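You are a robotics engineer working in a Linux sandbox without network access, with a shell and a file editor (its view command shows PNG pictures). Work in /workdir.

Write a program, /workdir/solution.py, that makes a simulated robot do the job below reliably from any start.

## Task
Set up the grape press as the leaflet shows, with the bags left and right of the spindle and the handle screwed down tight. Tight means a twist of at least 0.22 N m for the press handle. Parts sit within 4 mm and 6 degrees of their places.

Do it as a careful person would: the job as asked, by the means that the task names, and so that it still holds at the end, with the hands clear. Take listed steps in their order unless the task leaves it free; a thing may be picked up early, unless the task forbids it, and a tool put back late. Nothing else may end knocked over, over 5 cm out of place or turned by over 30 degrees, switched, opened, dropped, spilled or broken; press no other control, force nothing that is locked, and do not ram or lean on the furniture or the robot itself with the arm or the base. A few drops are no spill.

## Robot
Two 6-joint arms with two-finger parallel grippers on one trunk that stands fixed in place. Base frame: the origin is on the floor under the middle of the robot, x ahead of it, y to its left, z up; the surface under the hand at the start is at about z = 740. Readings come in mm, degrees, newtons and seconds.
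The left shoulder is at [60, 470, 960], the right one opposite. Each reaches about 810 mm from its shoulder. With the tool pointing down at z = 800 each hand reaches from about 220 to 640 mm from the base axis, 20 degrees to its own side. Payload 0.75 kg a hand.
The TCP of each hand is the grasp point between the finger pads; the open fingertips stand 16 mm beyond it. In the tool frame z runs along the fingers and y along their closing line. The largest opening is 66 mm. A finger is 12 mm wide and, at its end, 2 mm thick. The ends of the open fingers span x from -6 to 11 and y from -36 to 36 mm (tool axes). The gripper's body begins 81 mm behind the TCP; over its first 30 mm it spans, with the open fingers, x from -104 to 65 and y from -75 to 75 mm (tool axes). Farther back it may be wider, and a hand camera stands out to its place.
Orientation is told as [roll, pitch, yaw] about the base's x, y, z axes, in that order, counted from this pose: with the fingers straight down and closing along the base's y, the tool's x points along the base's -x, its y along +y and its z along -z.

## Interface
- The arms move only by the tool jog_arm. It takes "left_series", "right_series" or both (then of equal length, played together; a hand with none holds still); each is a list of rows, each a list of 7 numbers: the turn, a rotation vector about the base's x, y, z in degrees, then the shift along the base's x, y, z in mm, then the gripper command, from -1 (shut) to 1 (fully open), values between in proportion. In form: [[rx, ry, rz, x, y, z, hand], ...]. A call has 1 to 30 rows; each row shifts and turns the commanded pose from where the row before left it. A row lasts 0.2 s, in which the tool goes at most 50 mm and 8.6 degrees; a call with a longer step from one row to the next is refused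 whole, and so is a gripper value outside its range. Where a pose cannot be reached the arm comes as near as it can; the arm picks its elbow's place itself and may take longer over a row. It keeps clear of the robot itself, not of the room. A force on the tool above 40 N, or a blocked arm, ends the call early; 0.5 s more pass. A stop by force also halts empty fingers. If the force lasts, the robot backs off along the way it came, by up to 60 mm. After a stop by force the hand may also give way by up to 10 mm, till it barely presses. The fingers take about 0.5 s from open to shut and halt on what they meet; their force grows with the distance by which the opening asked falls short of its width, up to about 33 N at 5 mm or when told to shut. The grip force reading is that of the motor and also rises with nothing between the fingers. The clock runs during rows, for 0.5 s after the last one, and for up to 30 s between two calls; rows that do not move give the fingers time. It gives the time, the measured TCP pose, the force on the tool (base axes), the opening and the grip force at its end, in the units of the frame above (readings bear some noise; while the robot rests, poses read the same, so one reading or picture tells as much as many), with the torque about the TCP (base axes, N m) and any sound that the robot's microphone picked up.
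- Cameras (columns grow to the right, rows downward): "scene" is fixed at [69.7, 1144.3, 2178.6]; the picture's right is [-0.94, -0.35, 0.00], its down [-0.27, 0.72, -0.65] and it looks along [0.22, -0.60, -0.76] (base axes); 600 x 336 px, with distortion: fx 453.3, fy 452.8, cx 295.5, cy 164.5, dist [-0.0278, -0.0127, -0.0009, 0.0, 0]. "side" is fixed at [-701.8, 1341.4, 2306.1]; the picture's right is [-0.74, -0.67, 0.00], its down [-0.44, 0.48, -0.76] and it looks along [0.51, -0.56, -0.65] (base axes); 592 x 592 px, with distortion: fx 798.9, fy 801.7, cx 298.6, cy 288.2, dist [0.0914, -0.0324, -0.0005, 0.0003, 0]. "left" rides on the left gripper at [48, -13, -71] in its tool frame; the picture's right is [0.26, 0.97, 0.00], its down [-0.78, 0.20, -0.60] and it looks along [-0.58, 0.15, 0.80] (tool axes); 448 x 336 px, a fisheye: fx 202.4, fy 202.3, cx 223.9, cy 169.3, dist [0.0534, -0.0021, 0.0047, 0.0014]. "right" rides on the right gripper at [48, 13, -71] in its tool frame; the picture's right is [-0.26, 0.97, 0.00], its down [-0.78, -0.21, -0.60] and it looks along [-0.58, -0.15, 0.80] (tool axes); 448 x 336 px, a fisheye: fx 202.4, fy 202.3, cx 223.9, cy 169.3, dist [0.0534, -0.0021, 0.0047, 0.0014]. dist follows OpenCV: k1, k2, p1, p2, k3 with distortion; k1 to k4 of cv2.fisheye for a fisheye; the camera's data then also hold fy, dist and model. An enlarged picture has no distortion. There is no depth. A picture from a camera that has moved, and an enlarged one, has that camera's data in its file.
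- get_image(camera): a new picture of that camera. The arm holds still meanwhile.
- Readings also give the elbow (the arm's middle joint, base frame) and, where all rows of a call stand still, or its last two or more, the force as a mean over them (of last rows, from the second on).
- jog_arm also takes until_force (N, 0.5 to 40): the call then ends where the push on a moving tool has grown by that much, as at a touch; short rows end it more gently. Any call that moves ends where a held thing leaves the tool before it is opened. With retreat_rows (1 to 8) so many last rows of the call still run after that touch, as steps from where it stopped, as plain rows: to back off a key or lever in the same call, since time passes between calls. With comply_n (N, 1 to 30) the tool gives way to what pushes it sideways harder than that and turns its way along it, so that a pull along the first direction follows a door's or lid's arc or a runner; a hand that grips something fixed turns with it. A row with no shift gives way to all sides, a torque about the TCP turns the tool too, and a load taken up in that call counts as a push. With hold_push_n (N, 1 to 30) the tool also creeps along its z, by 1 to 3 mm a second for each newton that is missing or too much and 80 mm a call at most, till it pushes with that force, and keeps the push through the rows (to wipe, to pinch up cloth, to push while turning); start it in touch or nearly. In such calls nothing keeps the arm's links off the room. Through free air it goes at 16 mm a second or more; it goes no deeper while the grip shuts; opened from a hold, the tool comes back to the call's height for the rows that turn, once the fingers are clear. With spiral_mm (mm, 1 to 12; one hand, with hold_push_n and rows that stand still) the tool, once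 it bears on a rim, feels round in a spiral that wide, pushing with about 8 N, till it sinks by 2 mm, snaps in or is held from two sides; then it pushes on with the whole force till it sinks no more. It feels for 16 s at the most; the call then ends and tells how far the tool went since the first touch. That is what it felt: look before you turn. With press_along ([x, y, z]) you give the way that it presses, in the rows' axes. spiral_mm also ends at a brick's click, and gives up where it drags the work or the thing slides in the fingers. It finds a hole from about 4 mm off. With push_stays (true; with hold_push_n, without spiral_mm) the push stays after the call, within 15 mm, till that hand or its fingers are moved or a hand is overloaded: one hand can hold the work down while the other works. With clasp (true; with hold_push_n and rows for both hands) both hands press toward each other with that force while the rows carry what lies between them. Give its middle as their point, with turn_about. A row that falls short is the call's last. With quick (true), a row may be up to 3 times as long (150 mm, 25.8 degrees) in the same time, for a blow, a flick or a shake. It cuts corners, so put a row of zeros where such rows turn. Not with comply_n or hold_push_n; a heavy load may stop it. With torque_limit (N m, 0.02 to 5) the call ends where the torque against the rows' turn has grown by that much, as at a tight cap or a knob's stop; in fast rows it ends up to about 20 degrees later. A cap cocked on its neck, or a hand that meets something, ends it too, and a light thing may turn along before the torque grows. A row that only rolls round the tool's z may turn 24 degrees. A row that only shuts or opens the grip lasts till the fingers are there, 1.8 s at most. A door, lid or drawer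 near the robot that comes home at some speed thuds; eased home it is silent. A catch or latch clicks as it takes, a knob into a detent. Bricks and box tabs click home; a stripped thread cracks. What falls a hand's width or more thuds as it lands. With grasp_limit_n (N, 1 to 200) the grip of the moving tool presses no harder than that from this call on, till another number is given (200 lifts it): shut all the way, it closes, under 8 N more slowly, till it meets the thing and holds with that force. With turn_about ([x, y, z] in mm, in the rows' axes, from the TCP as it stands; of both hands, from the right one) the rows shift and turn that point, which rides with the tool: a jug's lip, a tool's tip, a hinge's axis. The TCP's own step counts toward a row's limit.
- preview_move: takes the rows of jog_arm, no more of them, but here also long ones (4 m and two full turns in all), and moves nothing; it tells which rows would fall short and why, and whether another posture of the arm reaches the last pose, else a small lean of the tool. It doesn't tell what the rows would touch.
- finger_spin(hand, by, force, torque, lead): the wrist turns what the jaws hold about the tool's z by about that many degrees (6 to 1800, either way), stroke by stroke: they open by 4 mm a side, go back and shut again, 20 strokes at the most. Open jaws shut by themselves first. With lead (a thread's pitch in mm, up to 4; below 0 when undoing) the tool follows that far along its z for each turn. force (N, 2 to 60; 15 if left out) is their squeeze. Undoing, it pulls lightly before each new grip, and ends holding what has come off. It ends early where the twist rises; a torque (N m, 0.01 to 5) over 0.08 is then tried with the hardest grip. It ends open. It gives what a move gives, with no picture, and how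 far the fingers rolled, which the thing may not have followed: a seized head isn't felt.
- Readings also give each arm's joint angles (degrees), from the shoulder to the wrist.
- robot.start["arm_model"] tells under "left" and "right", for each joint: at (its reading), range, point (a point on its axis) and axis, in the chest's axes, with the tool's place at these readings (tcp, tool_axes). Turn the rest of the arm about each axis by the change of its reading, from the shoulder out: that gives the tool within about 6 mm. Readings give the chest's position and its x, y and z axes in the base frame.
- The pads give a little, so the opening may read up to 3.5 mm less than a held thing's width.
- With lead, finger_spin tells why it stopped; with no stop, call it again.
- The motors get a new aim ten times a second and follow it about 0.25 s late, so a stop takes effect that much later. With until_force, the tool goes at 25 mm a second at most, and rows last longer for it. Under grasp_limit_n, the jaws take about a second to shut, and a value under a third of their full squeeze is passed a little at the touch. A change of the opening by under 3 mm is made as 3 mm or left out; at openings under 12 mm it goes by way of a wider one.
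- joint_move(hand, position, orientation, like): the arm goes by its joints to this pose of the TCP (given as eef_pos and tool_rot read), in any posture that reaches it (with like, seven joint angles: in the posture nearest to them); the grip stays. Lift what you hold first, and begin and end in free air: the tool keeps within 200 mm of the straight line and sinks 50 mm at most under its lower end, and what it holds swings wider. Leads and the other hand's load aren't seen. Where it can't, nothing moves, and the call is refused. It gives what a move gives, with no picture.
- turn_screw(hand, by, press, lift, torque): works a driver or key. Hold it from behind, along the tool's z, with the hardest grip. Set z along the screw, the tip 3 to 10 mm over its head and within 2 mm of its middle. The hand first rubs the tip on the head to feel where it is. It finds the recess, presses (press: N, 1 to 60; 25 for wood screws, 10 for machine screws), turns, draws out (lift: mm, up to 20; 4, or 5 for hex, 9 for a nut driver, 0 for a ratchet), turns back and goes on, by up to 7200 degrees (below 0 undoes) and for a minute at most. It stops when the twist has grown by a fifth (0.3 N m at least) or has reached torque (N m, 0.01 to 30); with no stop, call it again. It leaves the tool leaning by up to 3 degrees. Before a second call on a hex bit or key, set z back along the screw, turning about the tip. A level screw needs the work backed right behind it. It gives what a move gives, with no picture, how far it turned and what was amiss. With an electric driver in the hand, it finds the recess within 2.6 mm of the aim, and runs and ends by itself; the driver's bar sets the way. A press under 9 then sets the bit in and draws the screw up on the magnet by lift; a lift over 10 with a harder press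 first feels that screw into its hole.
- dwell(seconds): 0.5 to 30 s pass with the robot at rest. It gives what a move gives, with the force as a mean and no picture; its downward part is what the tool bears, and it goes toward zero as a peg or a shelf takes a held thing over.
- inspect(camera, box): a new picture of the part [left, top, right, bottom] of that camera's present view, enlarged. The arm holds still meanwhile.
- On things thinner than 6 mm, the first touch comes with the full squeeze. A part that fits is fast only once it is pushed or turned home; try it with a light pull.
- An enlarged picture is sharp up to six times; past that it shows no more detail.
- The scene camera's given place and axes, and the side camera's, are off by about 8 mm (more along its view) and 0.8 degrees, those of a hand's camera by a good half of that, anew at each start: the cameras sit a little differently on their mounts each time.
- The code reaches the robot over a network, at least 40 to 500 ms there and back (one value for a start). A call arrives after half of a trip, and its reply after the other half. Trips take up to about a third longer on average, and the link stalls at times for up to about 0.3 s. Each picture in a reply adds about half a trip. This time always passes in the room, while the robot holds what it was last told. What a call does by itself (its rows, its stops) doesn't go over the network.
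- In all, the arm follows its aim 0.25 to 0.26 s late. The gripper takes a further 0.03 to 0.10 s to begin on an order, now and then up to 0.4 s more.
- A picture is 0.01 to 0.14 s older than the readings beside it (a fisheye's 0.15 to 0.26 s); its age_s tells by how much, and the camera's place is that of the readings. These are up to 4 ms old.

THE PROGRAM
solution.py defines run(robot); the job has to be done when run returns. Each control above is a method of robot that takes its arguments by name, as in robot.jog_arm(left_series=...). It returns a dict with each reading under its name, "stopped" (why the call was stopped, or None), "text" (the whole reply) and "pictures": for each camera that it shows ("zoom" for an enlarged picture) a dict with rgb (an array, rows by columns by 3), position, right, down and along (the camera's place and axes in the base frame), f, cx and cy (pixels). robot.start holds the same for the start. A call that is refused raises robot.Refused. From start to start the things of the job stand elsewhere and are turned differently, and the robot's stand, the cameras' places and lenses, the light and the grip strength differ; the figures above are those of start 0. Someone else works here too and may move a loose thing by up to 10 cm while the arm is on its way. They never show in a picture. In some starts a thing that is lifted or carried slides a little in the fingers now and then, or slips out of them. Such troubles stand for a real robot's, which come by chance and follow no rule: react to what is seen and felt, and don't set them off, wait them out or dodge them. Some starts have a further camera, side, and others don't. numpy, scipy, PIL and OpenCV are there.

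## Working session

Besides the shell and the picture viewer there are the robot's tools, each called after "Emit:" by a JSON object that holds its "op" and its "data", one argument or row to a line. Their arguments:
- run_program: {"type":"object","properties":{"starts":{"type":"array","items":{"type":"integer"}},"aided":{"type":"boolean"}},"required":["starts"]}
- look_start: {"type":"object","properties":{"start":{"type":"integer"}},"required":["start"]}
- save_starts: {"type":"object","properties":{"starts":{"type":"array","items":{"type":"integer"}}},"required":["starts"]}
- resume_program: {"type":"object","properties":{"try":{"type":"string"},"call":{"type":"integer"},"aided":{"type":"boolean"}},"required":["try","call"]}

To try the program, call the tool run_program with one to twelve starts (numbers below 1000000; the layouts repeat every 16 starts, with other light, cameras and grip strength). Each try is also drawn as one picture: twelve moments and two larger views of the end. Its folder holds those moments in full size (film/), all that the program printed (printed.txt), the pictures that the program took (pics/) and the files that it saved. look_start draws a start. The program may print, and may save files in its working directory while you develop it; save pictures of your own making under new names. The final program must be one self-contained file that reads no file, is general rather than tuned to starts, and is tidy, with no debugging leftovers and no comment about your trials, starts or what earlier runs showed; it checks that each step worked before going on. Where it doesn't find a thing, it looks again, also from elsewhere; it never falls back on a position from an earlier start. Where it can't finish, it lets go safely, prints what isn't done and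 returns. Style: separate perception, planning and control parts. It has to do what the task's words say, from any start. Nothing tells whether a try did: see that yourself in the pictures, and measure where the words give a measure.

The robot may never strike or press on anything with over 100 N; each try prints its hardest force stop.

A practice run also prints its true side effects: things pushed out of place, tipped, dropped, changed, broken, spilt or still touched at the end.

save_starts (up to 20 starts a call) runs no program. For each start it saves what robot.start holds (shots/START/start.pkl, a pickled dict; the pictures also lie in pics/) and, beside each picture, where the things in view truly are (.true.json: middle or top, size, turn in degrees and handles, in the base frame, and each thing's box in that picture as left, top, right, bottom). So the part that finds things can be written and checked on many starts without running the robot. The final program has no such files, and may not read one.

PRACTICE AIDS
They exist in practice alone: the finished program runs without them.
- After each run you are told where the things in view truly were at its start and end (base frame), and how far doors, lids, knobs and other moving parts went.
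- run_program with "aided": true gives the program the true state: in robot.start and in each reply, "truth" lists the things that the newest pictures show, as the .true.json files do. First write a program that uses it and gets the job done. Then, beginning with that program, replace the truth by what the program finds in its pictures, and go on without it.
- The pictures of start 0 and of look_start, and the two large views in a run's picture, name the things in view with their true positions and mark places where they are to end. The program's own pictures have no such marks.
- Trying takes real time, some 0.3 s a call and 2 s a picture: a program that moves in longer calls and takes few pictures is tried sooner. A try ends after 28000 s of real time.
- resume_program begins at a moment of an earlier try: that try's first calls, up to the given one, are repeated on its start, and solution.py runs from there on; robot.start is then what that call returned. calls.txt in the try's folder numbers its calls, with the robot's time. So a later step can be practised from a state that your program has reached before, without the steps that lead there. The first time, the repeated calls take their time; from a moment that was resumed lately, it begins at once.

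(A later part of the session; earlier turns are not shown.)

```bash
cd /workdir; cat src/45_detection.py src/50_planning.py
```

```text
def find_base(view):
    """Rough place of the base's middle: the big red disc. None if the view shows none."""
    rgb = view.smooth + 6
    red = (rgb[..., 0] > 1.8 * rgb[..., 1]) & (rgb[..., 0] > 1.6 * rgb[..., 2]) & (rgb[..., 2] > 0.62 * rgb[..., 1])
    x, y = np.mgrid[250:800:4, -450:450:4]
    places = np.dstack([x, y, np.full(x.shape, TABLE_Z + 50)])
    radius = 4 * np.hypot(*np.mgrid[-32:33, -32:33])
    template = (radius < 104) - 0.5 * ((radius >= 112) & (radius < 128))
    match = cv2.filter2D(sample(red.astype(np.float32), view.project(places)), -1, template / (radius < 104).sum(),
                         borderType=cv2.BORDER_CONSTANT)
    return places.reshape(-1, 3)[match.argmax()] if match.max() > 0.4 else None


class Look:
    """A part's tint (see View.tints), how much that varies, and two heights between which it is a prism."""

    def __init__(self, tint, spread, levels):
        self.tint, self.spread, self.levels = np.float32(tint), np.float32(spread), levels

    def likeness(self, view):
        return np.clip(2 - np.linalg.norm((view.tints - self.tint) / self.spread, axis=-1), 0, 1)


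LOOKS = {FULL_RACK: Look((0.22, -0.40, -0.4), (0.14, 0.22, 1.2), (4, 20)),
         STAVE: Look((0.30, -0.50, -0.5), (0.11, 0.18, 1.2), (35, 105)),
         BAG: Look((0.34, 0.27, -0.7), (0.18, 0.16, 1.2), (10, 62)),
         HOOP: Look((0.0, 0.0, -1.1), (0.12, 0.12, 0.42), (17, 21)),
         BOARD: Look((0.24, -0.38, 0.0), (0.10, 0.13, 1.0), (3, 11)),
         SPACER: Look((0.30, -0.23, -0.5), (0.10, 0.11, 1.0), (4, 21)),
         WASHER: Look((0.13, -0.66, 0.1), (0.14, 0.22, 1.2), (3, 8)),
         HANDLE: Look((0.68, -0.05, -0.7), (0.28, 0.15, 1.2), (16, 20))}
PLAN_CELL = 3.0


def plan_of(look, views, cells):
    """For each cell of the table, how much the column over it has this look; 0.3 where none sees it."""
    total, weight = np.full(cells.shape[:2], 0.003), np.full(cells.shape[:2], 0.01)
    for view in views:
        pixels = [view.project(cells + level * UP) for level in look.levels]
        seen = np.min([sample(view.clear, p) * view.frames(p) for p in pixels], 0) > 0.9
        likeness = look.likeness(view)
        total += seen * np.min([sample(likeness, p) for p in pixels], 0)
        weight += seen
    return (total / weight).astype(np.float32)


def footprint_template(kind, pose):
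    """Weights that reward a plan for filling the part's footprint and for leaving its surround empty."""
    half = int((kind.radius + 18) / PLAN_CELL)
    mask = np.zeros((2 * half + 1,) * 2, np.uint8)
    for solid in kind.solids:
        corners = apply(pose, solid.corners)[:, 1::-1] / PLAN_CELL + half
        cv2.fillConvexPoly(mask, cv2.convexHull(np.round(16 * corners).astype(np.int32)), 1, shift=4)
    surround = cv2.dilate(mask, cv2.getStructuringElement(cv2.MORPH_ELLIPSE, (9, 9))) - mask
    return (mask / mask.sum() - 0.7 * (surround / surround.sum())).astype(np.float32)


def spot(kind, views, low, high, count=1):
    """Up to count parts of a kind that stand on the table within a rectangle, as fits, best first."""
    x, y = np.mgrid[low[0]:high[0]:PLAN_CELL, low[1]:high[1]:PLAN_CELL]
    cells = np.dstack([x, y, np.full(x.shape, TABLE_Z)])
    plan = plan_of(LOOKS[kind], views, cells)
    turns = turn(2, np.arange(0, 360 / kind.symmetry, 15 if kind.round else 7.5))
    scores = np.array([cv2.filter2D(plan, -1, footprint_template(kind, pose), borderType=cv2.BORDER_CONSTANT)
                       for pose in turns])
    found = []
    while len(found) < count and scores.max() > 0.3:
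        which, i, j = np.unravel_index(scores.argmax(), scores.shape)
        fit = fit_pose(kind, shift(*cells[i, j]) @ turns[which], views, [0.01, 0.01, 6, 4, 4, 0.01])
        fit.score = scores.max()  # DEV
        scores[:, np.hypot(x - x[i, j], y - y[i, j]) < max(45, 0.9 * kind.radius)] = 0
        if fit.share > 0.3:
            found.append(fit)
    return found


class Sighting:
    """The base as one hand's camera saw it at known joint readings."""

    def __init__(self, hand, readings, view, fit):
        self.hand, self.readings = hand, readings
        self.seen = inverse(view.pose) @ fit.pose @ shift(z=SOCKET_TOP)
        self.doubt = np.hypot(fit.doubt, [0.07] * 3 + [0.4] * 3)


def calibrate(models, base, sightings):
    """The arm models and the base's pose that explain the sightings best."""
    def unpack(x):
        fitted = {hand: ArmModel(hand, models[hand].nominal_mount, x[18 * i:18 * i + 18] * ArmModel.SPREAD)
                  for i, hand in enumerate(HANDS)}
        return fitted, shift(x[36], x[37], TABLE_Z) @ turn(2, x[38])

    def residuals(x):
        fitted, pose = unpack(x)
        rows = []
        for hand, model in fitted.items():
            own = [sighting for sighting in sightings if sighting.hand == hand]
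            if own:
                cameras = model.camera(model.true_joints(np.array([sighting.readings for sighting in own])))
                miss = inverse(pose @ shift(z=SOCKET_TOP)) @ cameras @ np.array([sighting.seen for sighting in own])
                rows.append(np.c_[rotation_vector(miss), miss[:, :3, 3]] / [sighting.doubt for sighting in own])
        return np.r_[np.vstack(rows).ravel(), x[:36], x[38] / 3]

    x = np.r_[np.concatenate([models[hand].errors / ArmModel.SPREAD for hand in HANDS]), base[:2, 3], heading(base[:, 0])]
    x = robust_fit(residuals, x, 6 * len(sightings), scale=30, iterations=2)
    x = robust_fit(residuals, x, 6 * len(sightings), scale=3, iterations=2)
    return unpack(x)


# ======================================================================================
# Planning
# ======================================================================================

class Relief:
    """Height map of the things on the table, widened by a safety margin."""
    CELL, ORIGIN, SIZE = 1.5, np.array([100.0, -900.0]), (640, 1200)

    def __init__(self, things):
        self.heights = np.full(self.SIZE, TABLE_Z, np.float32)
        bodies = [apply(pose, solid.corners) for thing in things for solid, pose in thing.solids()]
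        for corners in sorted(bodies, key=lambda corners: corners[:, 2].max()):
            cells = (corners[:, :2] - self.ORIGIN)[:, ::-1] / self.CELL
            outline = cv2.convexHull(np.round(16 * cells).astype(np.int32))
            cv2.fillConvexPoly(self.heights, outline, float(corners[:, 2].max()), shift=4)
        self.widened = {0: self.heights}

    def depth(self, points, margin):
        """How far the deepest point of each set lies under the surface (negative: above it)."""
        cells = int(round(margin / self.CELL))
        if cells not in self.widened:
            disc = cv2.getStructuringElement(cv2.MORPH_ELLIPSE, (2 * cells + 1,) * 2)
            self.widened[cells] = cv2.dilate(self.heights, disc)
        index = np.clip((points[..., :2] - self.ORIGIN) / self.CELL + 0.5, 0, np.subtract(self.SIZE, 1)).astype(int)
        return (self.widened[cells][index[..., 0], index[..., 1]] - points[..., 2]).max(-1)


class Space:
    """Where one arm, with what it holds, can go among the things and beside the other arm."""

    def __init__(self, model, things, other_balls, opening, load=None):
        self.model, self.hand, self.other_balls = model, model.hand, other_balls
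        self.relief, self.rng = Relief(things), np.random.default_rng(0)
        shape = GRIPPER[self.hand]
        self.points, self.load_balls = shape.points(opening)[shape.sparse], np.empty((0, 4))
        if load:
            self.points = np.vstack([self.points, apply(load.pose, load.kind.points)])
            self.load_balls = np.append(load.middle(), load.kind.radius)[None]

    def apart(self, joints):
        """Gap to the other arm."""
        centres, radii = arm_balls(self.hand, joints, self.load_balls)
        other_centres, other_radii = self.other_balls
        gaps = np.linalg.norm(centres[..., None, :] - other_centres, axis=-1) - radii[:, None] - other_radii
        return gaps.min((-1, -2))

    def free(self, joints, margin):
        frames = arm_frames(self.hand, joints)
        return ((self.relief.depth(apply(frames[-1], self.points), margin) < -margin)
                & (self.relief.depth(apply(frames[2], FOREARM_POINTS), margin) < -margin)
                & (self.apart(joints) > margin))

    def connects(self, start, goal, margin):
        steps = int(np.abs(goal - start).max() * 12 / margin) + 2
        return all(self.free(np.linspace(start, goal, count), margin).all() for count in (6, steps))

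    def climb(self, joints, margin):
        """Postures straight up from the given one until the hand is in free air, or None."""
        pose, rungs = tool_pose(self.hand, joints), [joints]
        for height in np.arange(10, 330, 10):
            if self.free(rungs[-1], margin):
                return rungs
            rungs.append(solve_joints(self.hand, shift(z=height) @ pose, min(JOINT_LOW[2], joints[2])))
            if self.model.room(rungs[-1]) < -5 or np.abs(rungs[-1] - rungs[-2]).max() > 25:
                break
            if self.apart(rungs[-1]) < min(10, self.apart(joints) - 3):
                break
        return None

    def cross(self, start, goal, margin):
        """Corner postures of a short free path between two free postures, or None."""
        if self.connects(start, goal, margin):
            return [start, goal]
        weights = np.array([3, 3, 2.5, 1, 1, 0.6])
        for corners, scatter in ((1, 18), (1, 40), (2, 25), (2, 45)):
            along = np.sort(self.rng.uniform(0, 1, (400, corners, 1)), axis=1)
            vias = start + along * (goal - start) + self.rng.normal(size=(400, corners, 6)) * scatter / weights ** 0.5
            vias = np.clip(vias, JOINT_LOW + 5, JOINT_HIGH - 5)
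            paths = [[start, *via, goal] for via in vias[self.free(vias, margin + 10).all(1)]]
            paths.sort(key=lambda path: np.linalg.norm(np.diff(path, axis=0) * weights, axis=1).sum())
            for path in paths[:60]:
                if all(self.connects(a, b, margin) for a, b in zip(path, path[1:])):
                    return path
        return None

    def route(self, start, goal):
        """The way up, the way across and the way down, as lists of postures; None if there is none."""
        for margin in (24, 12):
            up, down = self.climb(start, margin), self.climb(goal, margin)
            across = up and down and self.cross(up[-1], down[-1], margin)
            if across:
                return up, across, down[::-1]
        return None


def look_postures(model, target, distances, elevations=range(15, 90, 10)):
    """Postures whose camera has the target in the part of its picture that the fingers leave free."""
    sight = unit(np.array([-0.24, -CAMERA_ON_TOOL[model.hand][1] / 200, 1.0]))
    to_tool = screw(np.r_[np.degrees(np.cross(sight, UP)), 0, 0, 0]) @ shift(*-CAMERA_ON_TOOL[model.hand])
    azimuth, elevation, roll = (grid.ravel() for grid in np.meshgrid(range(0, 360, 12), elevations, range(0, 360, 20)))
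    aims = shift(*target) @ turn(2, azimuth) @ turn(1, -90 - elevation) @ turn(2, roll)
    joints = solve_joints(model.hand, np.vstack([aims @ shift(z=-distance) @ to_tool for distance in distances]))
    return joints[model.room(joints) > 7]


def spread_postures(postures, count):
    """So many of the postures, as unlike each other as can be, in an order that keeps the way short."""
    scaled = postures / np.maximum(postures.std(0), 1)
    chosen = [int(np.argmin(np.linalg.norm(scaled - scaled.mean(0), axis=1)))]
    while len(chosen) < count:
        chosen.append(int(np.linalg.norm(scaled[:, None] - scaled[chosen], axis=2).min(1).argmax()))
    tour = [chosen.pop(0)]
    while chosen:
        tour.append(chosen.pop(int(np.abs(postures[chosen] - postures[tour[-1]]).max(1).argmin())))
    return postures[tour]


class Option:
    """One hand with one grasp at one pose of a part; drop is how far above it the hand has to let go."""

    def __init__(self, hand, grasp, part_pose, cost, drop):
        self.hand, self.grasp, self.part_pose, self.cost, self.drop = hand, grasp, part_pose, cost, drop

    def tool(self):
        return self.part_pose @ self.grasp.pose


def posture_cost(model, joints):
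    """Grows toward the ends of the joints' ranges, most toward the stretched elbow."""
    stretch = np.maximum(0, 1 - (joints[..., 2] - JOINT_LOW[2]) / 35)
    return np.maximum(0, 1 - model.room(joints) / 20) ** 2 + stretch ** 2


def hand_options(model, grasps, poses, relief, gap, most_drop):
    """For each grasp the best of the part's poses at which this hand can use it, or None."""
    hand, poses = model.hand, np.array(poses)
    tools = poses[None] @ np.array([grasp.pose for grasp in grasps])[:, None]
    joints, highest, raised = (solve_joints(hand, shift(z=z) @ tools, least)
                               for z, least in ((0, 0), (most_drop, 0), (120, JOINT_LOW[2])))
    room, most_room = model.room(joints), model.room(highest)
    usable = (np.maximum(room, most_room) >= 0) & (model.room(raised) >= -3) & (np.abs(raised - joints).max(-1) < 75)
    least_drops = most_drop * np.clip(-room / np.maximum(most_room - room, 1e-6), 0, 1)
    postures = posture_cost(model, joints)
    result = []
    for index, grasp in enumerate(grasps):
        best = None
        points = GRIPPER[hand].points(min(grasp.width + gap, MAX_OPENING))
        for which in sorted(np.flatnonzero(usable[index]), key=postures[index].__getitem__):
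            cost = grasp.cost + postures[index, which]
            if best and cost >= best.cost:
                break
            placed = apply(tools[index, which], points)
            drop = max(least_drops[index, which], relief.depth(placed, 1.5) + 0.5)
            if drop > most_drop:
                continue
            if relief.depth(apply(arm_frames(hand, joints[index, which])[2], FOREARM_POINTS), 15) > -10:
                continue
            crowding = sum(np.clip(relief.depth(placed[points[:, 2] < -10], margin) + margin - drop, 0, 12)
                           for margin in (3, 6))
            cost += 0.08 * drop + 0.05 * crowding
            if not best or cost < best.cost:
                best = Option(hand, grasp, poses[which], cost, drop)
        result.append(best)
    return result


def options(models, kind, poses, relief, gap, most_drop=0.0):
    poses = [pose @ twist for pose in poses for twist in kind.turns]
    return [option for hand in HANDS for option in hand_options(models[hand], kind.grasps, poses, relief, gap, most_drop)]


def pick_options(models, kind, pose, others):
    return options(models, kind, [pose], Relief(others + [Thing(kind, pose)]), kind.pick_gap)


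def place_options(models, kind, poses, others):
    return options(models, kind, poses, Relief(others), kind.release_gap, kind.most_drop)


class Carry:
    """One hand takes a thing up with one option and sets it down at a place with another."""

    def __init__(self, thing, place, pick, drop_off):
        self.thing, self.place, self.pick, self.drop_off = thing, place, pick, drop_off
        self.cost = pick.cost + drop_off.cost


def carries(thing, place, picks, drop_offs):
    return [Carry(thing, place, pick, drop_off) for pick, drop_off in zip(picks, drop_offs) if pick and drop_off]


def cheapest(choices):
    return min(choices, key=lambda choice: choice.cost, default=None)


def table_rests(kind, base, things, count=14):
    """Free places on the table, well spread, those near the robot's middle first."""
    relief = Relief(things)
    spots = [shift(x, y, TABLE_Z) for x in base[0, 3] + np.arange(kind.radius - 235, 150, 20) for y in range(-420, 421, 20)]
    spots = [spot for spot in spots if relief.depth(apply(spot, circle(kind.radius / 2)), kind.radius / 2 + 12) < 1]
    spots.sort(key=lambda spot: np.hypot(spot[0, 3] - 250, spot[1, 3]))
    chosen = []
    for spot in spots:
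        if len(chosen) < count and all(np.linalg.norm(spot - other) > 55 for other in chosen):
            chosen.append(spot)
    return [Place(kind, spot @ turn(2, yaw)) for spot in chosen for yaw in np.arange(0, 360 / kind.symmetry, 30)]


def plan_carry(models, things, candidates, place, rests):
    """The next carry that gets one of the candidates to the place, by way of a rest if that is safer."""
    kind = place.kind
    others = {thing: [other for other in things if other is not thing] for thing in candidates}
    picks = {thing: pick_options(models, kind, thing.pose, others[thing]) for thing in candidates}
    best = cheapest(carry for thing in candidates
                    for carry in carries(thing, place, picks[thing], place_options(models, kind, place.poses, others[thing])))
    least = best.cost if best else np.inf
    drop_offs, relief = place_options(models, kind, place.poses, things), Relief(things)
    for rest in rests() if least > 2.2 else ():
        second = cheapest(carries(None, place, pick_options(models, kind, rest.pose, things), drop_offs))
        if second and second.cost + 1 < least:
            down = options(models, kind, [rest.pose], relief, kind.release_gap)
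            first = cheapest(carry for thing in candidates for carry in carries(thing, rest, picks[thing], down))
            if first and first.cost + second.cost + 1 < least:
                best, least = first, first.cost + second.cost + 1
    return best


def plan_drop_off(arm, things, places):
    """The best of the places for what an arm holds, as it holds it, and how to set it down there; or None."""
    kind, relief = arm.load.kind, Relief(things)
    grasp = Grasp(inverse(arm.load.pose), arm.opening + 1)
    choices = [(place, hand_options(arm.model, [grasp], [pose @ twist for pose in place.poses for twist in kind.turns], relief,
                                    kind.release_gap, kind.most_drop if place.mouth or kind is BAG else 0)[0]) for place in places]
    return min((choice for choice in choices if choice[1]), key=lambda choice: choice[1].cost, default=None)


class Crank:
    """Strokes of a shut fingertip that turn the handle clockwise, on the side of the spindle that faces the arm.

    A sweep is the fingertip's clockwise angle round the spindle, counted from the direction of the shoulder.
    """
    RADIUS, LAST_SWEEP, BEHIND = 46.0, 125.0, 33.0

    def __init__(self, model, base):
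        self.hand, self.axis = model.hand, base[:3, 3]
        self.near = heading(SHOULDER[self.hand] - self.axis)
        for self.tilt in range(25, 66, 5):
            poses = [self.tool(sweep, SPINDLE_TIP + lift) for sweep in (-85, 0, self.LAST_SWEEP) for lift in (-20, 45)]
            joints = solve_joints(self.hand, np.array(poses))
            if model.room(joints).min() > 3 and joints[:, 2].min() > 36:
                break

    def tool(self, sweep, level):
        """The tool's pose with the fingertip at a sweep, and at a level over the table."""
        pad = self.axis + polar(self.RADIUS, self.near - sweep, level)
        return pinch(pad, self.near + 180 - 0.33 * (sweep - 30), self.tilt, 0, 0).pose

    def first_sweep(self, handle):
        """Where the fingertip has to come down to be behind the next arm of the handle."""
        return wrap(self.near - heading(handle[:3, 0]) - 35, 180) + 35 - self.BEHIND


class MouthSearch:
    """Where a mouth is likely to be, given the spots at which a part has landed on its rim."""

    def __init__(self):
        self.spots = np.dstack(np.mgrid[-4:4.1:0.25, -4:4.1:0.25])
        radius = np.linalg.norm(self.spots, axis=-1)
        self.belief = np.exp(-0.5 * (radius / 0.7) ** 2) + 0.04 * np.exp(-0.5 * (radius / 2) ** 2)

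    def missed_at(self, spot):
        self.belief *= 1 - 0.75 / (1 + (np.abs(self.spots - spot).max(-1) / 0.9) ** 4)

    def best_spot(self):
        return self.spots.reshape(-1, 2)[cv2.GaussianBlur(self.belief, (0, 0), 3).argmax()]
```

```bash
cd /workdir; cat src/60_control.py src/70_workcell.py
```

```text
# ======================================================================================
# Control
# ======================================================================================

LOG = []  # DEV
class Trouble(Exception):
    """A step did not go as planned."""


class GiveUp(Exception):
    """The job cannot be finished."""


class Blocked(Trouble):
    """A hand does not get down to where it was sent."""


def reported_tool(reply, hand):
    pose = shift(*reply[hand + "_eef_pos"])
    pose[:3, :3] = Rotation.from_euler("xyz", reply[hand + "_tool_rot"], degrees=True).as_matrix()
    return pose @ TOOL_DOWN


def reported_camera(picture):
    pose = shift(*picture["position"])
    axes = np.array([picture["right"], picture["down"], picture["along"]]).T
    pose[:3, :3] = Rotation.from_matrix(axes).as_matrix()
    return pose


class Arm:
    """One arm with its gripper and camera. Poses and joint angles are true ones, not readings."""
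    # The soft joints come to rest off their aim: by their weight, and by friction against the last motion.
    DROOP, DROOP_PER_LOAD = np.array([0, -0.33, 0, 0, 0, 0]), np.array([0, 0.16, 0.19, 0.2, 0, 0])
    LAG, LAG_PER_LOAD = np.array([0.07, 0.28, 0.35, 0.15, 0.17, 0.08]), np.array([0, 0.055, 0, 0, 0, 0])
    DEAD_BAND = np.array([0.06, 0.3, 0.25, 0.15, 0.15, 0.2])
    GIVE = 0.19  # degrees per N m

    def __init__(self, robot, hand):
        self.robot, self.hand, self.lens = robot, hand, robot.start["pictures"][hand]
        self.model = ArmModel(hand, inverse(reported_tool(robot.start, hand)) @ reported_camera(self.lens))
        self.take_readings(robot.start)
        self.aim = reported_tool(robot.start, hand)  # the commanded pose, as the robot has it
        self.grip, self.interrupted = 1.0, False
        self.trim, self.direction = np.zeros(6), np.zeros(6)
        self.load, self.held_width = None, 0.0  # the Thing in the hand, with its pose in the tool frame

    def take_readings(self, reply):
        """Joint readings, made finer by the reported tool pose."""
        coarse, back = np.delete(reply[self.hand + "_joint angles"], 2), inverse(reported_tool(reply, self.hand))

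        def residuals(joints):
            miss = back @ tool_pose(self.hand, joints)
            return np.r_[(joints - coarse) / 0.04, miss[:3, 3] / 0.1, rotation_vector(miss) / 0.07]

        self.readings = robust_fit(residuals, coarse, 0, 1, iterations=1)
        self.opening, self.squeeze = reply[self.hand + "_grip_width"], reply[self.hand + "_finger_force"]
        self.reply = reply

    def joints(self):
        return self.model.true_joints(self.readings)

    def pose(self):
        return tool_pose(self.hand, self.joints())

    def load_pose(self):
        return self.pose() @ self.load.pose

    def solids(self):
        return arm_solids(self.hand, self.joints(), self.opening)

    def balls(self, joints=None):
        load = [np.append(self.load.middle(), self.load.kind.radius)] if self.load else np.empty((0, 4))
        return arm_balls(self.hand, self.joints() if joints is None else joints, load)

    def row_to(self, aim):
        """Rows that take the commanded pose to a new aim."""
        step = np.r_[rotation_vector(aim @ inverse(self.aim)), aim[:3, 3] - self.aim[:3, 3]]
        count = int(max(np.linalg.norm(step[:3]) / 8.4, np.linalg.norm(step[3:]) / 49)) + 1
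        self.aim = aim
        return [[*map(float, step / count), self.grip]] * count

    def play(self, rows):
        for first in range(0, len(rows), 30):
            reply = self.robot.jog_arm(**{self.hand + "_series": rows[first:first + 30]})
            self.take_readings(reply)
            if reply["stopped"]:
                self.aim, self.interrupted = reported_tool(reply, self.hand), True
                raise Trouble(f"the {self.hand} arm stopped: {reply['stopped']}")

    def synchronise(self, rise):
        """Rise, then give the robot an absolute aim, from which later rows count."""
        self.play(self.row_to(shift(z=rise) @ self.aim))
        angles = Rotation.from_matrix((self.aim @ TOOL_DOWN)[:3, :3]).as_euler("xyz", degrees=True)
        try:
            self.take_readings(self.robot.joint_move(
                hand=self.hand, position=self.aim[:3, 3].tolist(), orientation=angles.tolist(),
                like=np.insert(self.readings, 2, 0).tolist()))
        except self.robot.Refused as refusal:
            print(f"The {self.hand} arm goes on from its reckoned aim: {refusal}")
        self.interrupted = False

    def rows_through(self, postures, extra=0.0, still_shoulder=False):
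        """One row for each posture, aimed so that the soft joints end up there."""
        rows, last = [], self.joints()
        shoulder = solve_joints(self.hand, self.aim)[1]
        for joints in postures:
            moving = np.abs(joints - last) > self.DEAD_BAND
            self.direction = np.where(moving, np.sign(joints - last), self.direction)
            last = np.where(moving, joints, last)
            torques = gravity_torques(self.hand, joints)
            ahead = self.direction * (self.LAG + self.LAG_PER_LOAD * np.abs(torques))
            aim = self.model.readings(joints) + ahead - self.DROOP - self.DROOP_PER_LOAD * torques + self.trim + extra
            aim[1:3] = shoulder if still_shoulder else min(aim[1], JOINT_HIGH[1] + 0.9), max(aim[2], 15.0)
            rows += self.row_to(tool_pose(self.hand, aim))
        return rows

    def paced(self, corners, pace):
        """Postures along the corners, about pace mm apart, with gentle ends."""
        corners = np.array(corners)
        legs = np.diff(corners, axis=0)
        travel = np.linalg.norm(np.diff(tool_pose(self.hand, corners)[:, :3, 3], axis=0), axis=1)
        marks = np.r_[0, np.cumsum(np.maximum(travel, 7 * np.abs(legs).max(1)) + 1e-6)]
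        share = np.linspace(0, 1, int(1.3 * marks[-1] / pace) + 2)[1:]
        share = 0.4 * share + 0.3 * (1 - np.cos(np.pi * share))
        return [np.array([np.interp(s * marks[-1], marks, column) for column in corners.T]) for s in share]

    def follow(self, route):
        up, across, down = route
        postures = self.paced(up, 18) if len(up) > 1 else []
        for leg in zip(across, across[1:]):
            postures += self.paced(leg, 40)
        postures += self.paced(down, 18) if len(down) > 1 else []
        self.trim *= 0.5
        self.play(self.rows_through(postures + postures[-1:]))

    def without_shoulder(self, pose, point):
        """A posture that takes a point of the tool to its aim by the less sticky joints alone, or None."""
        def residuals(others):
            tool = tool_pose(self.hand, np.insert(others, 1, now[1]))
            return np.r_[(apply(tool, point) - apply(pose, point)) / 0.25, rotation_vector(tool @ inverse(pose))]

        now, exact = self.joints(), solve_joints(self.hand, pose)
        others = robust_fit(residuals, np.delete(exact, 1), 0, 1, iterations=2)
        good = abs(exact[1] - now[1]) < 1.2 and np.linalg.norm(residuals(others)) < 0.8 and others[1] > JOINT_LOW[2] - 4
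        return np.insert(others, 1, now[1]) if good else None

    def glide(self, pose, point=PAD, pace=8.0, push=0.0):
        """Go straight to a pose nearby, pressing the point down with so many newtons. Returns the joints' shortfall."""
        start = self.pose()
        step = np.r_[rotation_vector(pose @ inverse(start)), pose[:3, 3] - start[:3, 3]]
        count = int(max(np.linalg.norm(step[3:]), 4 * np.linalg.norm(step[:3])) / pace) + 1
        poses = [shift(*start[:3, 3]) @ screw(step * (i + 1) / count) @ shift(*-start[:3, 3]) @ start for i in range(count)]
        postures = list(solve_joints(self.hand, np.array(poses), JOINT_LOW[2] - 4))
        fine = self.without_shoulder(pose, point)
        if fine is not None:
            postures = list(np.linspace(self.joints(), fine, count + 1)[1:])
        pressing = downward_torques(self.hand, arm_frames(self.hand, postures[-1]), [(5, push, apply(pose, point))])
        self.play(self.rows_through(postures + postures[-1:], self.GIVE * pressing, fine is not None))
        LOG.append(dict(hand=self.hand, fine=fine is not None, want=postures[-1], got=self.joints(), start=solve_joints(self.hand, start), readings=self.readings, aim=solve_joints(self.hand, self.aim), trim=self.trim.copy(), direction=self.direction.copy(), push=push, n=self.robot.n, miss=self.miss(pose, point), step=step, load=self.load and self.load.kind.name))  # DEV
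        return (postures[-1] - self.joints()) * [1, fine is None, 1, 1, 1, 1]

    def miss(self, pose, point):
        """How far a point of the tool frame is from where the pose would put it."""
        return apply(self.pose(), point) - apply(pose, point)

    def settle(self, pose, point, tolerance, rise_tolerance=3.0, tries=4):
        """Glide and trim until a point of the tool frame is within the tolerances, sideways and in height."""
        for attempt in range(max(tries, 5)):
            shortfall, miss = self.glide(pose, point), self.miss(pose, point)
            size = np.linalg.norm(miss)
            self.trim = np.clip(self.trim + (min(0.7, 5 / size) if size > 2.5 else 0.4) * shortfall, -3, 3)
            close = np.hypot(*miss[:2]) < tolerance and abs(miss[2]) < rise_tolerance
            if abs(miss[2]) > 5: print('      far', attempt, miss.round(1), shortfall.round(2), self.direction, self.trim.round(2))  # DEV
            if close or (attempt + 1 >= tries and miss[2] < 6):
                return
        self.trim = np.zeros(6)
        raise Blocked(f"the {self.hand} hand is held up by something")

    def hold_load_at(self, pose, tolerance, rise_tolerance=3.0, tries=4):
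        self.settle(pose @ inverse(self.load.pose), self.load.pose[:3, 3], tolerance, rise_tolerance, tries)

    def trace(self, poses):
        """Pass through the poses, one to a row."""
        postures = list(solve_joints(self.hand, np.array(poses), JOINT_LOW[2] - 4))
        self.play(self.rows_through(postures + postures[-1:]))

    def rise(self, height):
        self.glide(shift(z=height) @ self.pose())

    def open_to(self, opening):
        self.grip = float(np.clip(2 * opening / MAX_OPENING - 1, -1, 1))
        self.play(self.row_to(self.aim) * 3)

    def blank_view(self, joints=None):
        """What the camera's geometry is at a posture, without taking a picture."""
        return View(self.lens, self.model.camera(self.joints() if joints is None else joints))

    def picture(self, points=None, border=0.1, wait=True):
        """The camera's whole view, or the part of it round the points, enlarged."""
        if wait:
            self.take_readings(self.robot.dwell(seconds=0.5))
        view = self.blank_view()
        if points is None:
            return View(self.robot.get_image(camera=self.hand)["pictures"][self.hand], view.pose)
        pixels = np.clip(view.project(points), 0, view.size)
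        middle, half = (pixels.min(0) + pixels.max(0)) / 2, max((0.5 + border) * np.ptp(pixels, axis=0).max(), 35)
        corners = np.r_[np.maximum(middle - half, 0), np.minimum(middle + half, view.size)]
        return View(self.robot.inspect(camera=self.hand, box=[int(c) for c in corners])["pictures"]["zoom"], view.pose)


class Workcell:
    """Both arms and what is known of the table."""

    def __init__(self, robot):
        self.arms = {hand: Arm(robot, hand) for hand in HANDS}
        self.things = [Thing(STAND, shift(z=TABLE_Z)), Thing(UNSEEN, shift(z=TABLE_Z))]
        self.base = None

    @property
    def models(self):
        return {hand: arm.model for hand, arm in self.arms.items()}

    def space(self, arm, other_joints=None):
        other = self.arms[OTHER[arm.hand]]
        things = self.things if self.base is None else self.things + [Thing(MOVED, self.base)]
        return Space(arm.model, things, other.balls(other_joints), arm.opening, arm.load)

    def travel(self, arm, goal, later=()):
        """Go to a posture; the other arm makes way for it, and for the postures that come later."""
        space = self.space(arm)
        route = space.route(arm.joints(), goal) if space.apart(np.array([goal, *later])).min() > 20 else None
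        if route is None:
            self.park(self.arms[OTHER[arm.hand]])
            route = self.space(arm).route(arm.joints(), goal)
        if route is None:
            raise Trouble(f"the {arm.hand} arm finds no free way")
        arm.follow(route)

    def park(self, arm):
        if np.abs(arm.joints() - PARKED).max() < 5:
            return
        route = self.space(arm).route(arm.joints(), PARKED)
        if route is None:
            raise Trouble(f"the {arm.hand} arm finds no free way back")
        arm.follow(route)

    def screens(self, but=()):
        """All solids that may hide something."""
        owners = [thing for thing in self.things if len(thing.kind.edges)] + list(self.arms.values())
        solids = [solid for owner in owners if owner not in but for solid in owner.solids()]
        for arm in self.arms.values():
            if arm.load and arm.load not in but and arm not in but:
                solids += Thing(arm.load.kind, arm.load_pose()).solids()
        return solids

    def wake(self):
        """Bring both arms from wherever they stand to their own sides."""
        for arm in self.arms.values():
            arm.synchronise(max(15.0, TABLE_Z + 320 - arm.aim[2, 3]))
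        for arm in sorted(self.arms.values(), key=lambda arm: MIRROR[arm.hand] * arm.aim[1, 3]):
            self.park(arm)

    def free_looks(self, arm, target, distances, margin, elevations=range(15, 90, 10)):
        postures = look_postures(arm.model, target, distances, elevations)
        postures = postures[np.random.default_rng(0).permutation(len(postures))[:900]]
        return postures[self.space(arm).free(postures, margin)]

    def sight_base(self, arm, rough):
        """Measure the base from where the arm is. While the arm's errors are unknown, find it first."""
        pose, spread = self.base, [0.7, 0.7, 0.7, 4, 4, 4]
        if rough:
            middle = find_base(arm.picture())
            if middle is None:
                return None
            pose, spread = shift(middle[0], middle[1], TABLE_Z), [3.5, 3.5, 4.5, 9, 9, 10]
        view = arm.picture(apply(pose, BASE.solids[0].corners), border=0.12)
        view.screens = arm.solids()
        fits = [fit_pose(BASE, pose, [view], spread, pose @ shift(z=SOCKET_TOP))]
        while fits[-1].share < 0.7 and len(fits) < 4:
            pose = max(fits, key=lambda fit: fit.share).pose
            fits.append(fit_pose(BASE, pose, [view], [3, 3, 3, 4, 4, 7], pose @ shift(z=SOCKET_TOP)))
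        fit = max(fits, key=lambda fit: fit.share)
        return Sighting(arm.hand, arm.readings, view, fit) if fit.share > 0.55 and fit.count > 150 else None

    def learn(self, sightings):
        start = shift(535, 0, TABLE_Z) if self.base is None else self.base
        models, self.base = calibrate(self.models, start, sightings)
        for hand, arm in self.arms.items():
            arm.model = models[hand]

    def calibrate_arms(self):
        """Look at the base from many postures, to learn where it is and how each arm misreads."""
        sightings = []
        for hand, arm in self.arms.items():
            target = np.array([535, -50, TABLE_Z + 50]) if self.base is None else apply(self.base, [0, 0, 50])
            postures = self.free_looks(arm, target, [420], 60, [45, 55, 65])
            for posture in spread_postures(postures, 6):
                self.travel(arm, posture)
                sightings += filter(None, [self.sight_base(arm, rough=True)])
                if any(sighting.hand == hand for sighting in sightings):
                    break
            else:
                raise Trouble("the base is not to be seen")
            self.learn(sightings)
            self.things[1:] = [Thing(CLUTTER, self.base), Thing(BASE, self.base), Thing(LEAFLET, self.base)]
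            postures = self.free_looks(arm, apply(self.base, [0, 0, 50]), [240, 300, 380], 50, range(25, 80, 10))
            for posture in spread_postures(postures, 12):
                self.travel(arm, posture)
                sightings += filter(None, [self.sight_base(arm, sum(s.hand == hand for s in sightings) < 4)])
                self.learn(sightings)
            if sum(sighting.hand == hand for sighting in sightings) < 6:
                raise Trouble(f"the {hand} camera does not see the base well")
            self.park(arm)
        self.things[1:] = [Thing(CLUTTER, self.base), Thing(BASE, self.base), Thing(LEAFLET, self.base)]

    def overlook(self, arm, target, distances, turn_away=0):
        """A wide picture of a place, from as steeply above as the arm can manage."""
        postures = self.free_looks(arm, target, distances, 30, range(35, 95, 10))
        if not len(postures):
            return None
        steepness = -unit(target - arm.model.camera(postures)[:, :3, 3])[:, 2]
        order = np.argsort(np.abs(postures - arm.joints()).max(1) / 600 - steepness)
        self.travel(arm, postures[order[min(turn_away, len(order) - 1)]])
        view = arm.picture()
        view.screens = [solid for any_arm in self.arms.values() for solid in any_arm.solids()]
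        return view

    def overlook_table(self, turn_away=0):
        views = []
        for hand, arm in self.arms.items():
            for x, y in ((-110, 420), (110, 420), (110, 200), (-110, 200), (-190, 30)):
                views.append(self.overlook(arm, apply(self.base, [x, -MIRROR[hand] * y, 0]), [340, 400], turn_away))
            self.park(arm)
        return [view for view in views if view]

    def others(self, thing):
        return [other for other in self.things if other is not thing]

    def loose(self, kind):
        return [thing for thing in self.things if thing.kind is kind and not thing.in_place]

    def survey(self):
        """Find all the parts on the table; look again from other postures while any is missing."""
        wanted = {FULL_RACK: 1, BAG: 2, HOOP: 1, BOARD: 1, SPACER: 2, WASHER: 1, HANDLE: 1}
        views, middle = [], self.base[:2, 3]
        for turn_away in (0, 12, 40):
            views += self.overlook_table(turn_away)
            found = [Thing(BASE, self.base)]
            for kind, count in wanted.items():
                screens = [solid for thing in found for solid in thing.solids()]
                fits = spot(kind, [view.behind(screens) for view in views], middle - [310, 650], middle + [290, 650], count)
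                found += [Thing(kind, fit.pose) for fit in fits]
            if len(found) == 1 + sum(wanted.values()):
                break
        else:
            missing = [kind.name for kind, count in wanted.items() if sum(thing.kind is kind for thing in found) < count]
            raise Trouble("not found: " + ", ".join(missing))
        rack = found.pop(1).pose
        self.things = [Thing(STAND, shift(z=TABLE_Z)), Thing(LEAFLET, self.base), Thing(RACK, rack), *found]
        self.things += [Thing(STAVE, rack @ slot) for slot in RACK_SLOTS]

    def find_again(self, thing):
        """Look for a part round where it was last, from several sides, and then all over the table."""
        screens = self.screens(but=[thing, *self.arms.values()])
        last, views = thing.middle(), []

        def search(middle, reach):
            seen = [view.behind(screens) for view in views]
            fit = best_fit(thing.kind, thing.pose, seen, [0.4, 0.4, 3, 3, 3, 1.5], widenings=[1])
            fits = [fit] if fit.share > 0.65 else spot(thing.kind, seen, middle[:2] - reach, middle[:2] + reach)
            if fits:
                log('again', thing.kind.name, fits[0], thing.pose)  # DEV
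                thing.pose, thing.lost = fits[0].pose, False
            return bool(fits)

        nearer, farther = sorted(self.arms.values(), key=lambda arm: np.linalg.norm(SHOULDER[arm.hand] - last))
        for arm, turn_away in ((nearer, 0), (nearer, 25), (farther, 0)):
            self.park(self.arms[OTHER[arm.hand]])
            views += filter(None, [self.overlook(arm, last, [280, 350], turn_away)])
            if views and search(last, 180):
                return
        self.park(farther)
        views += self.overlook_table()
        if not search(self.base[:3, 3], np.array([310, 650])):
            raise GiveUp(f"the {thing.kind.name} is not to be found standing on the table")
```

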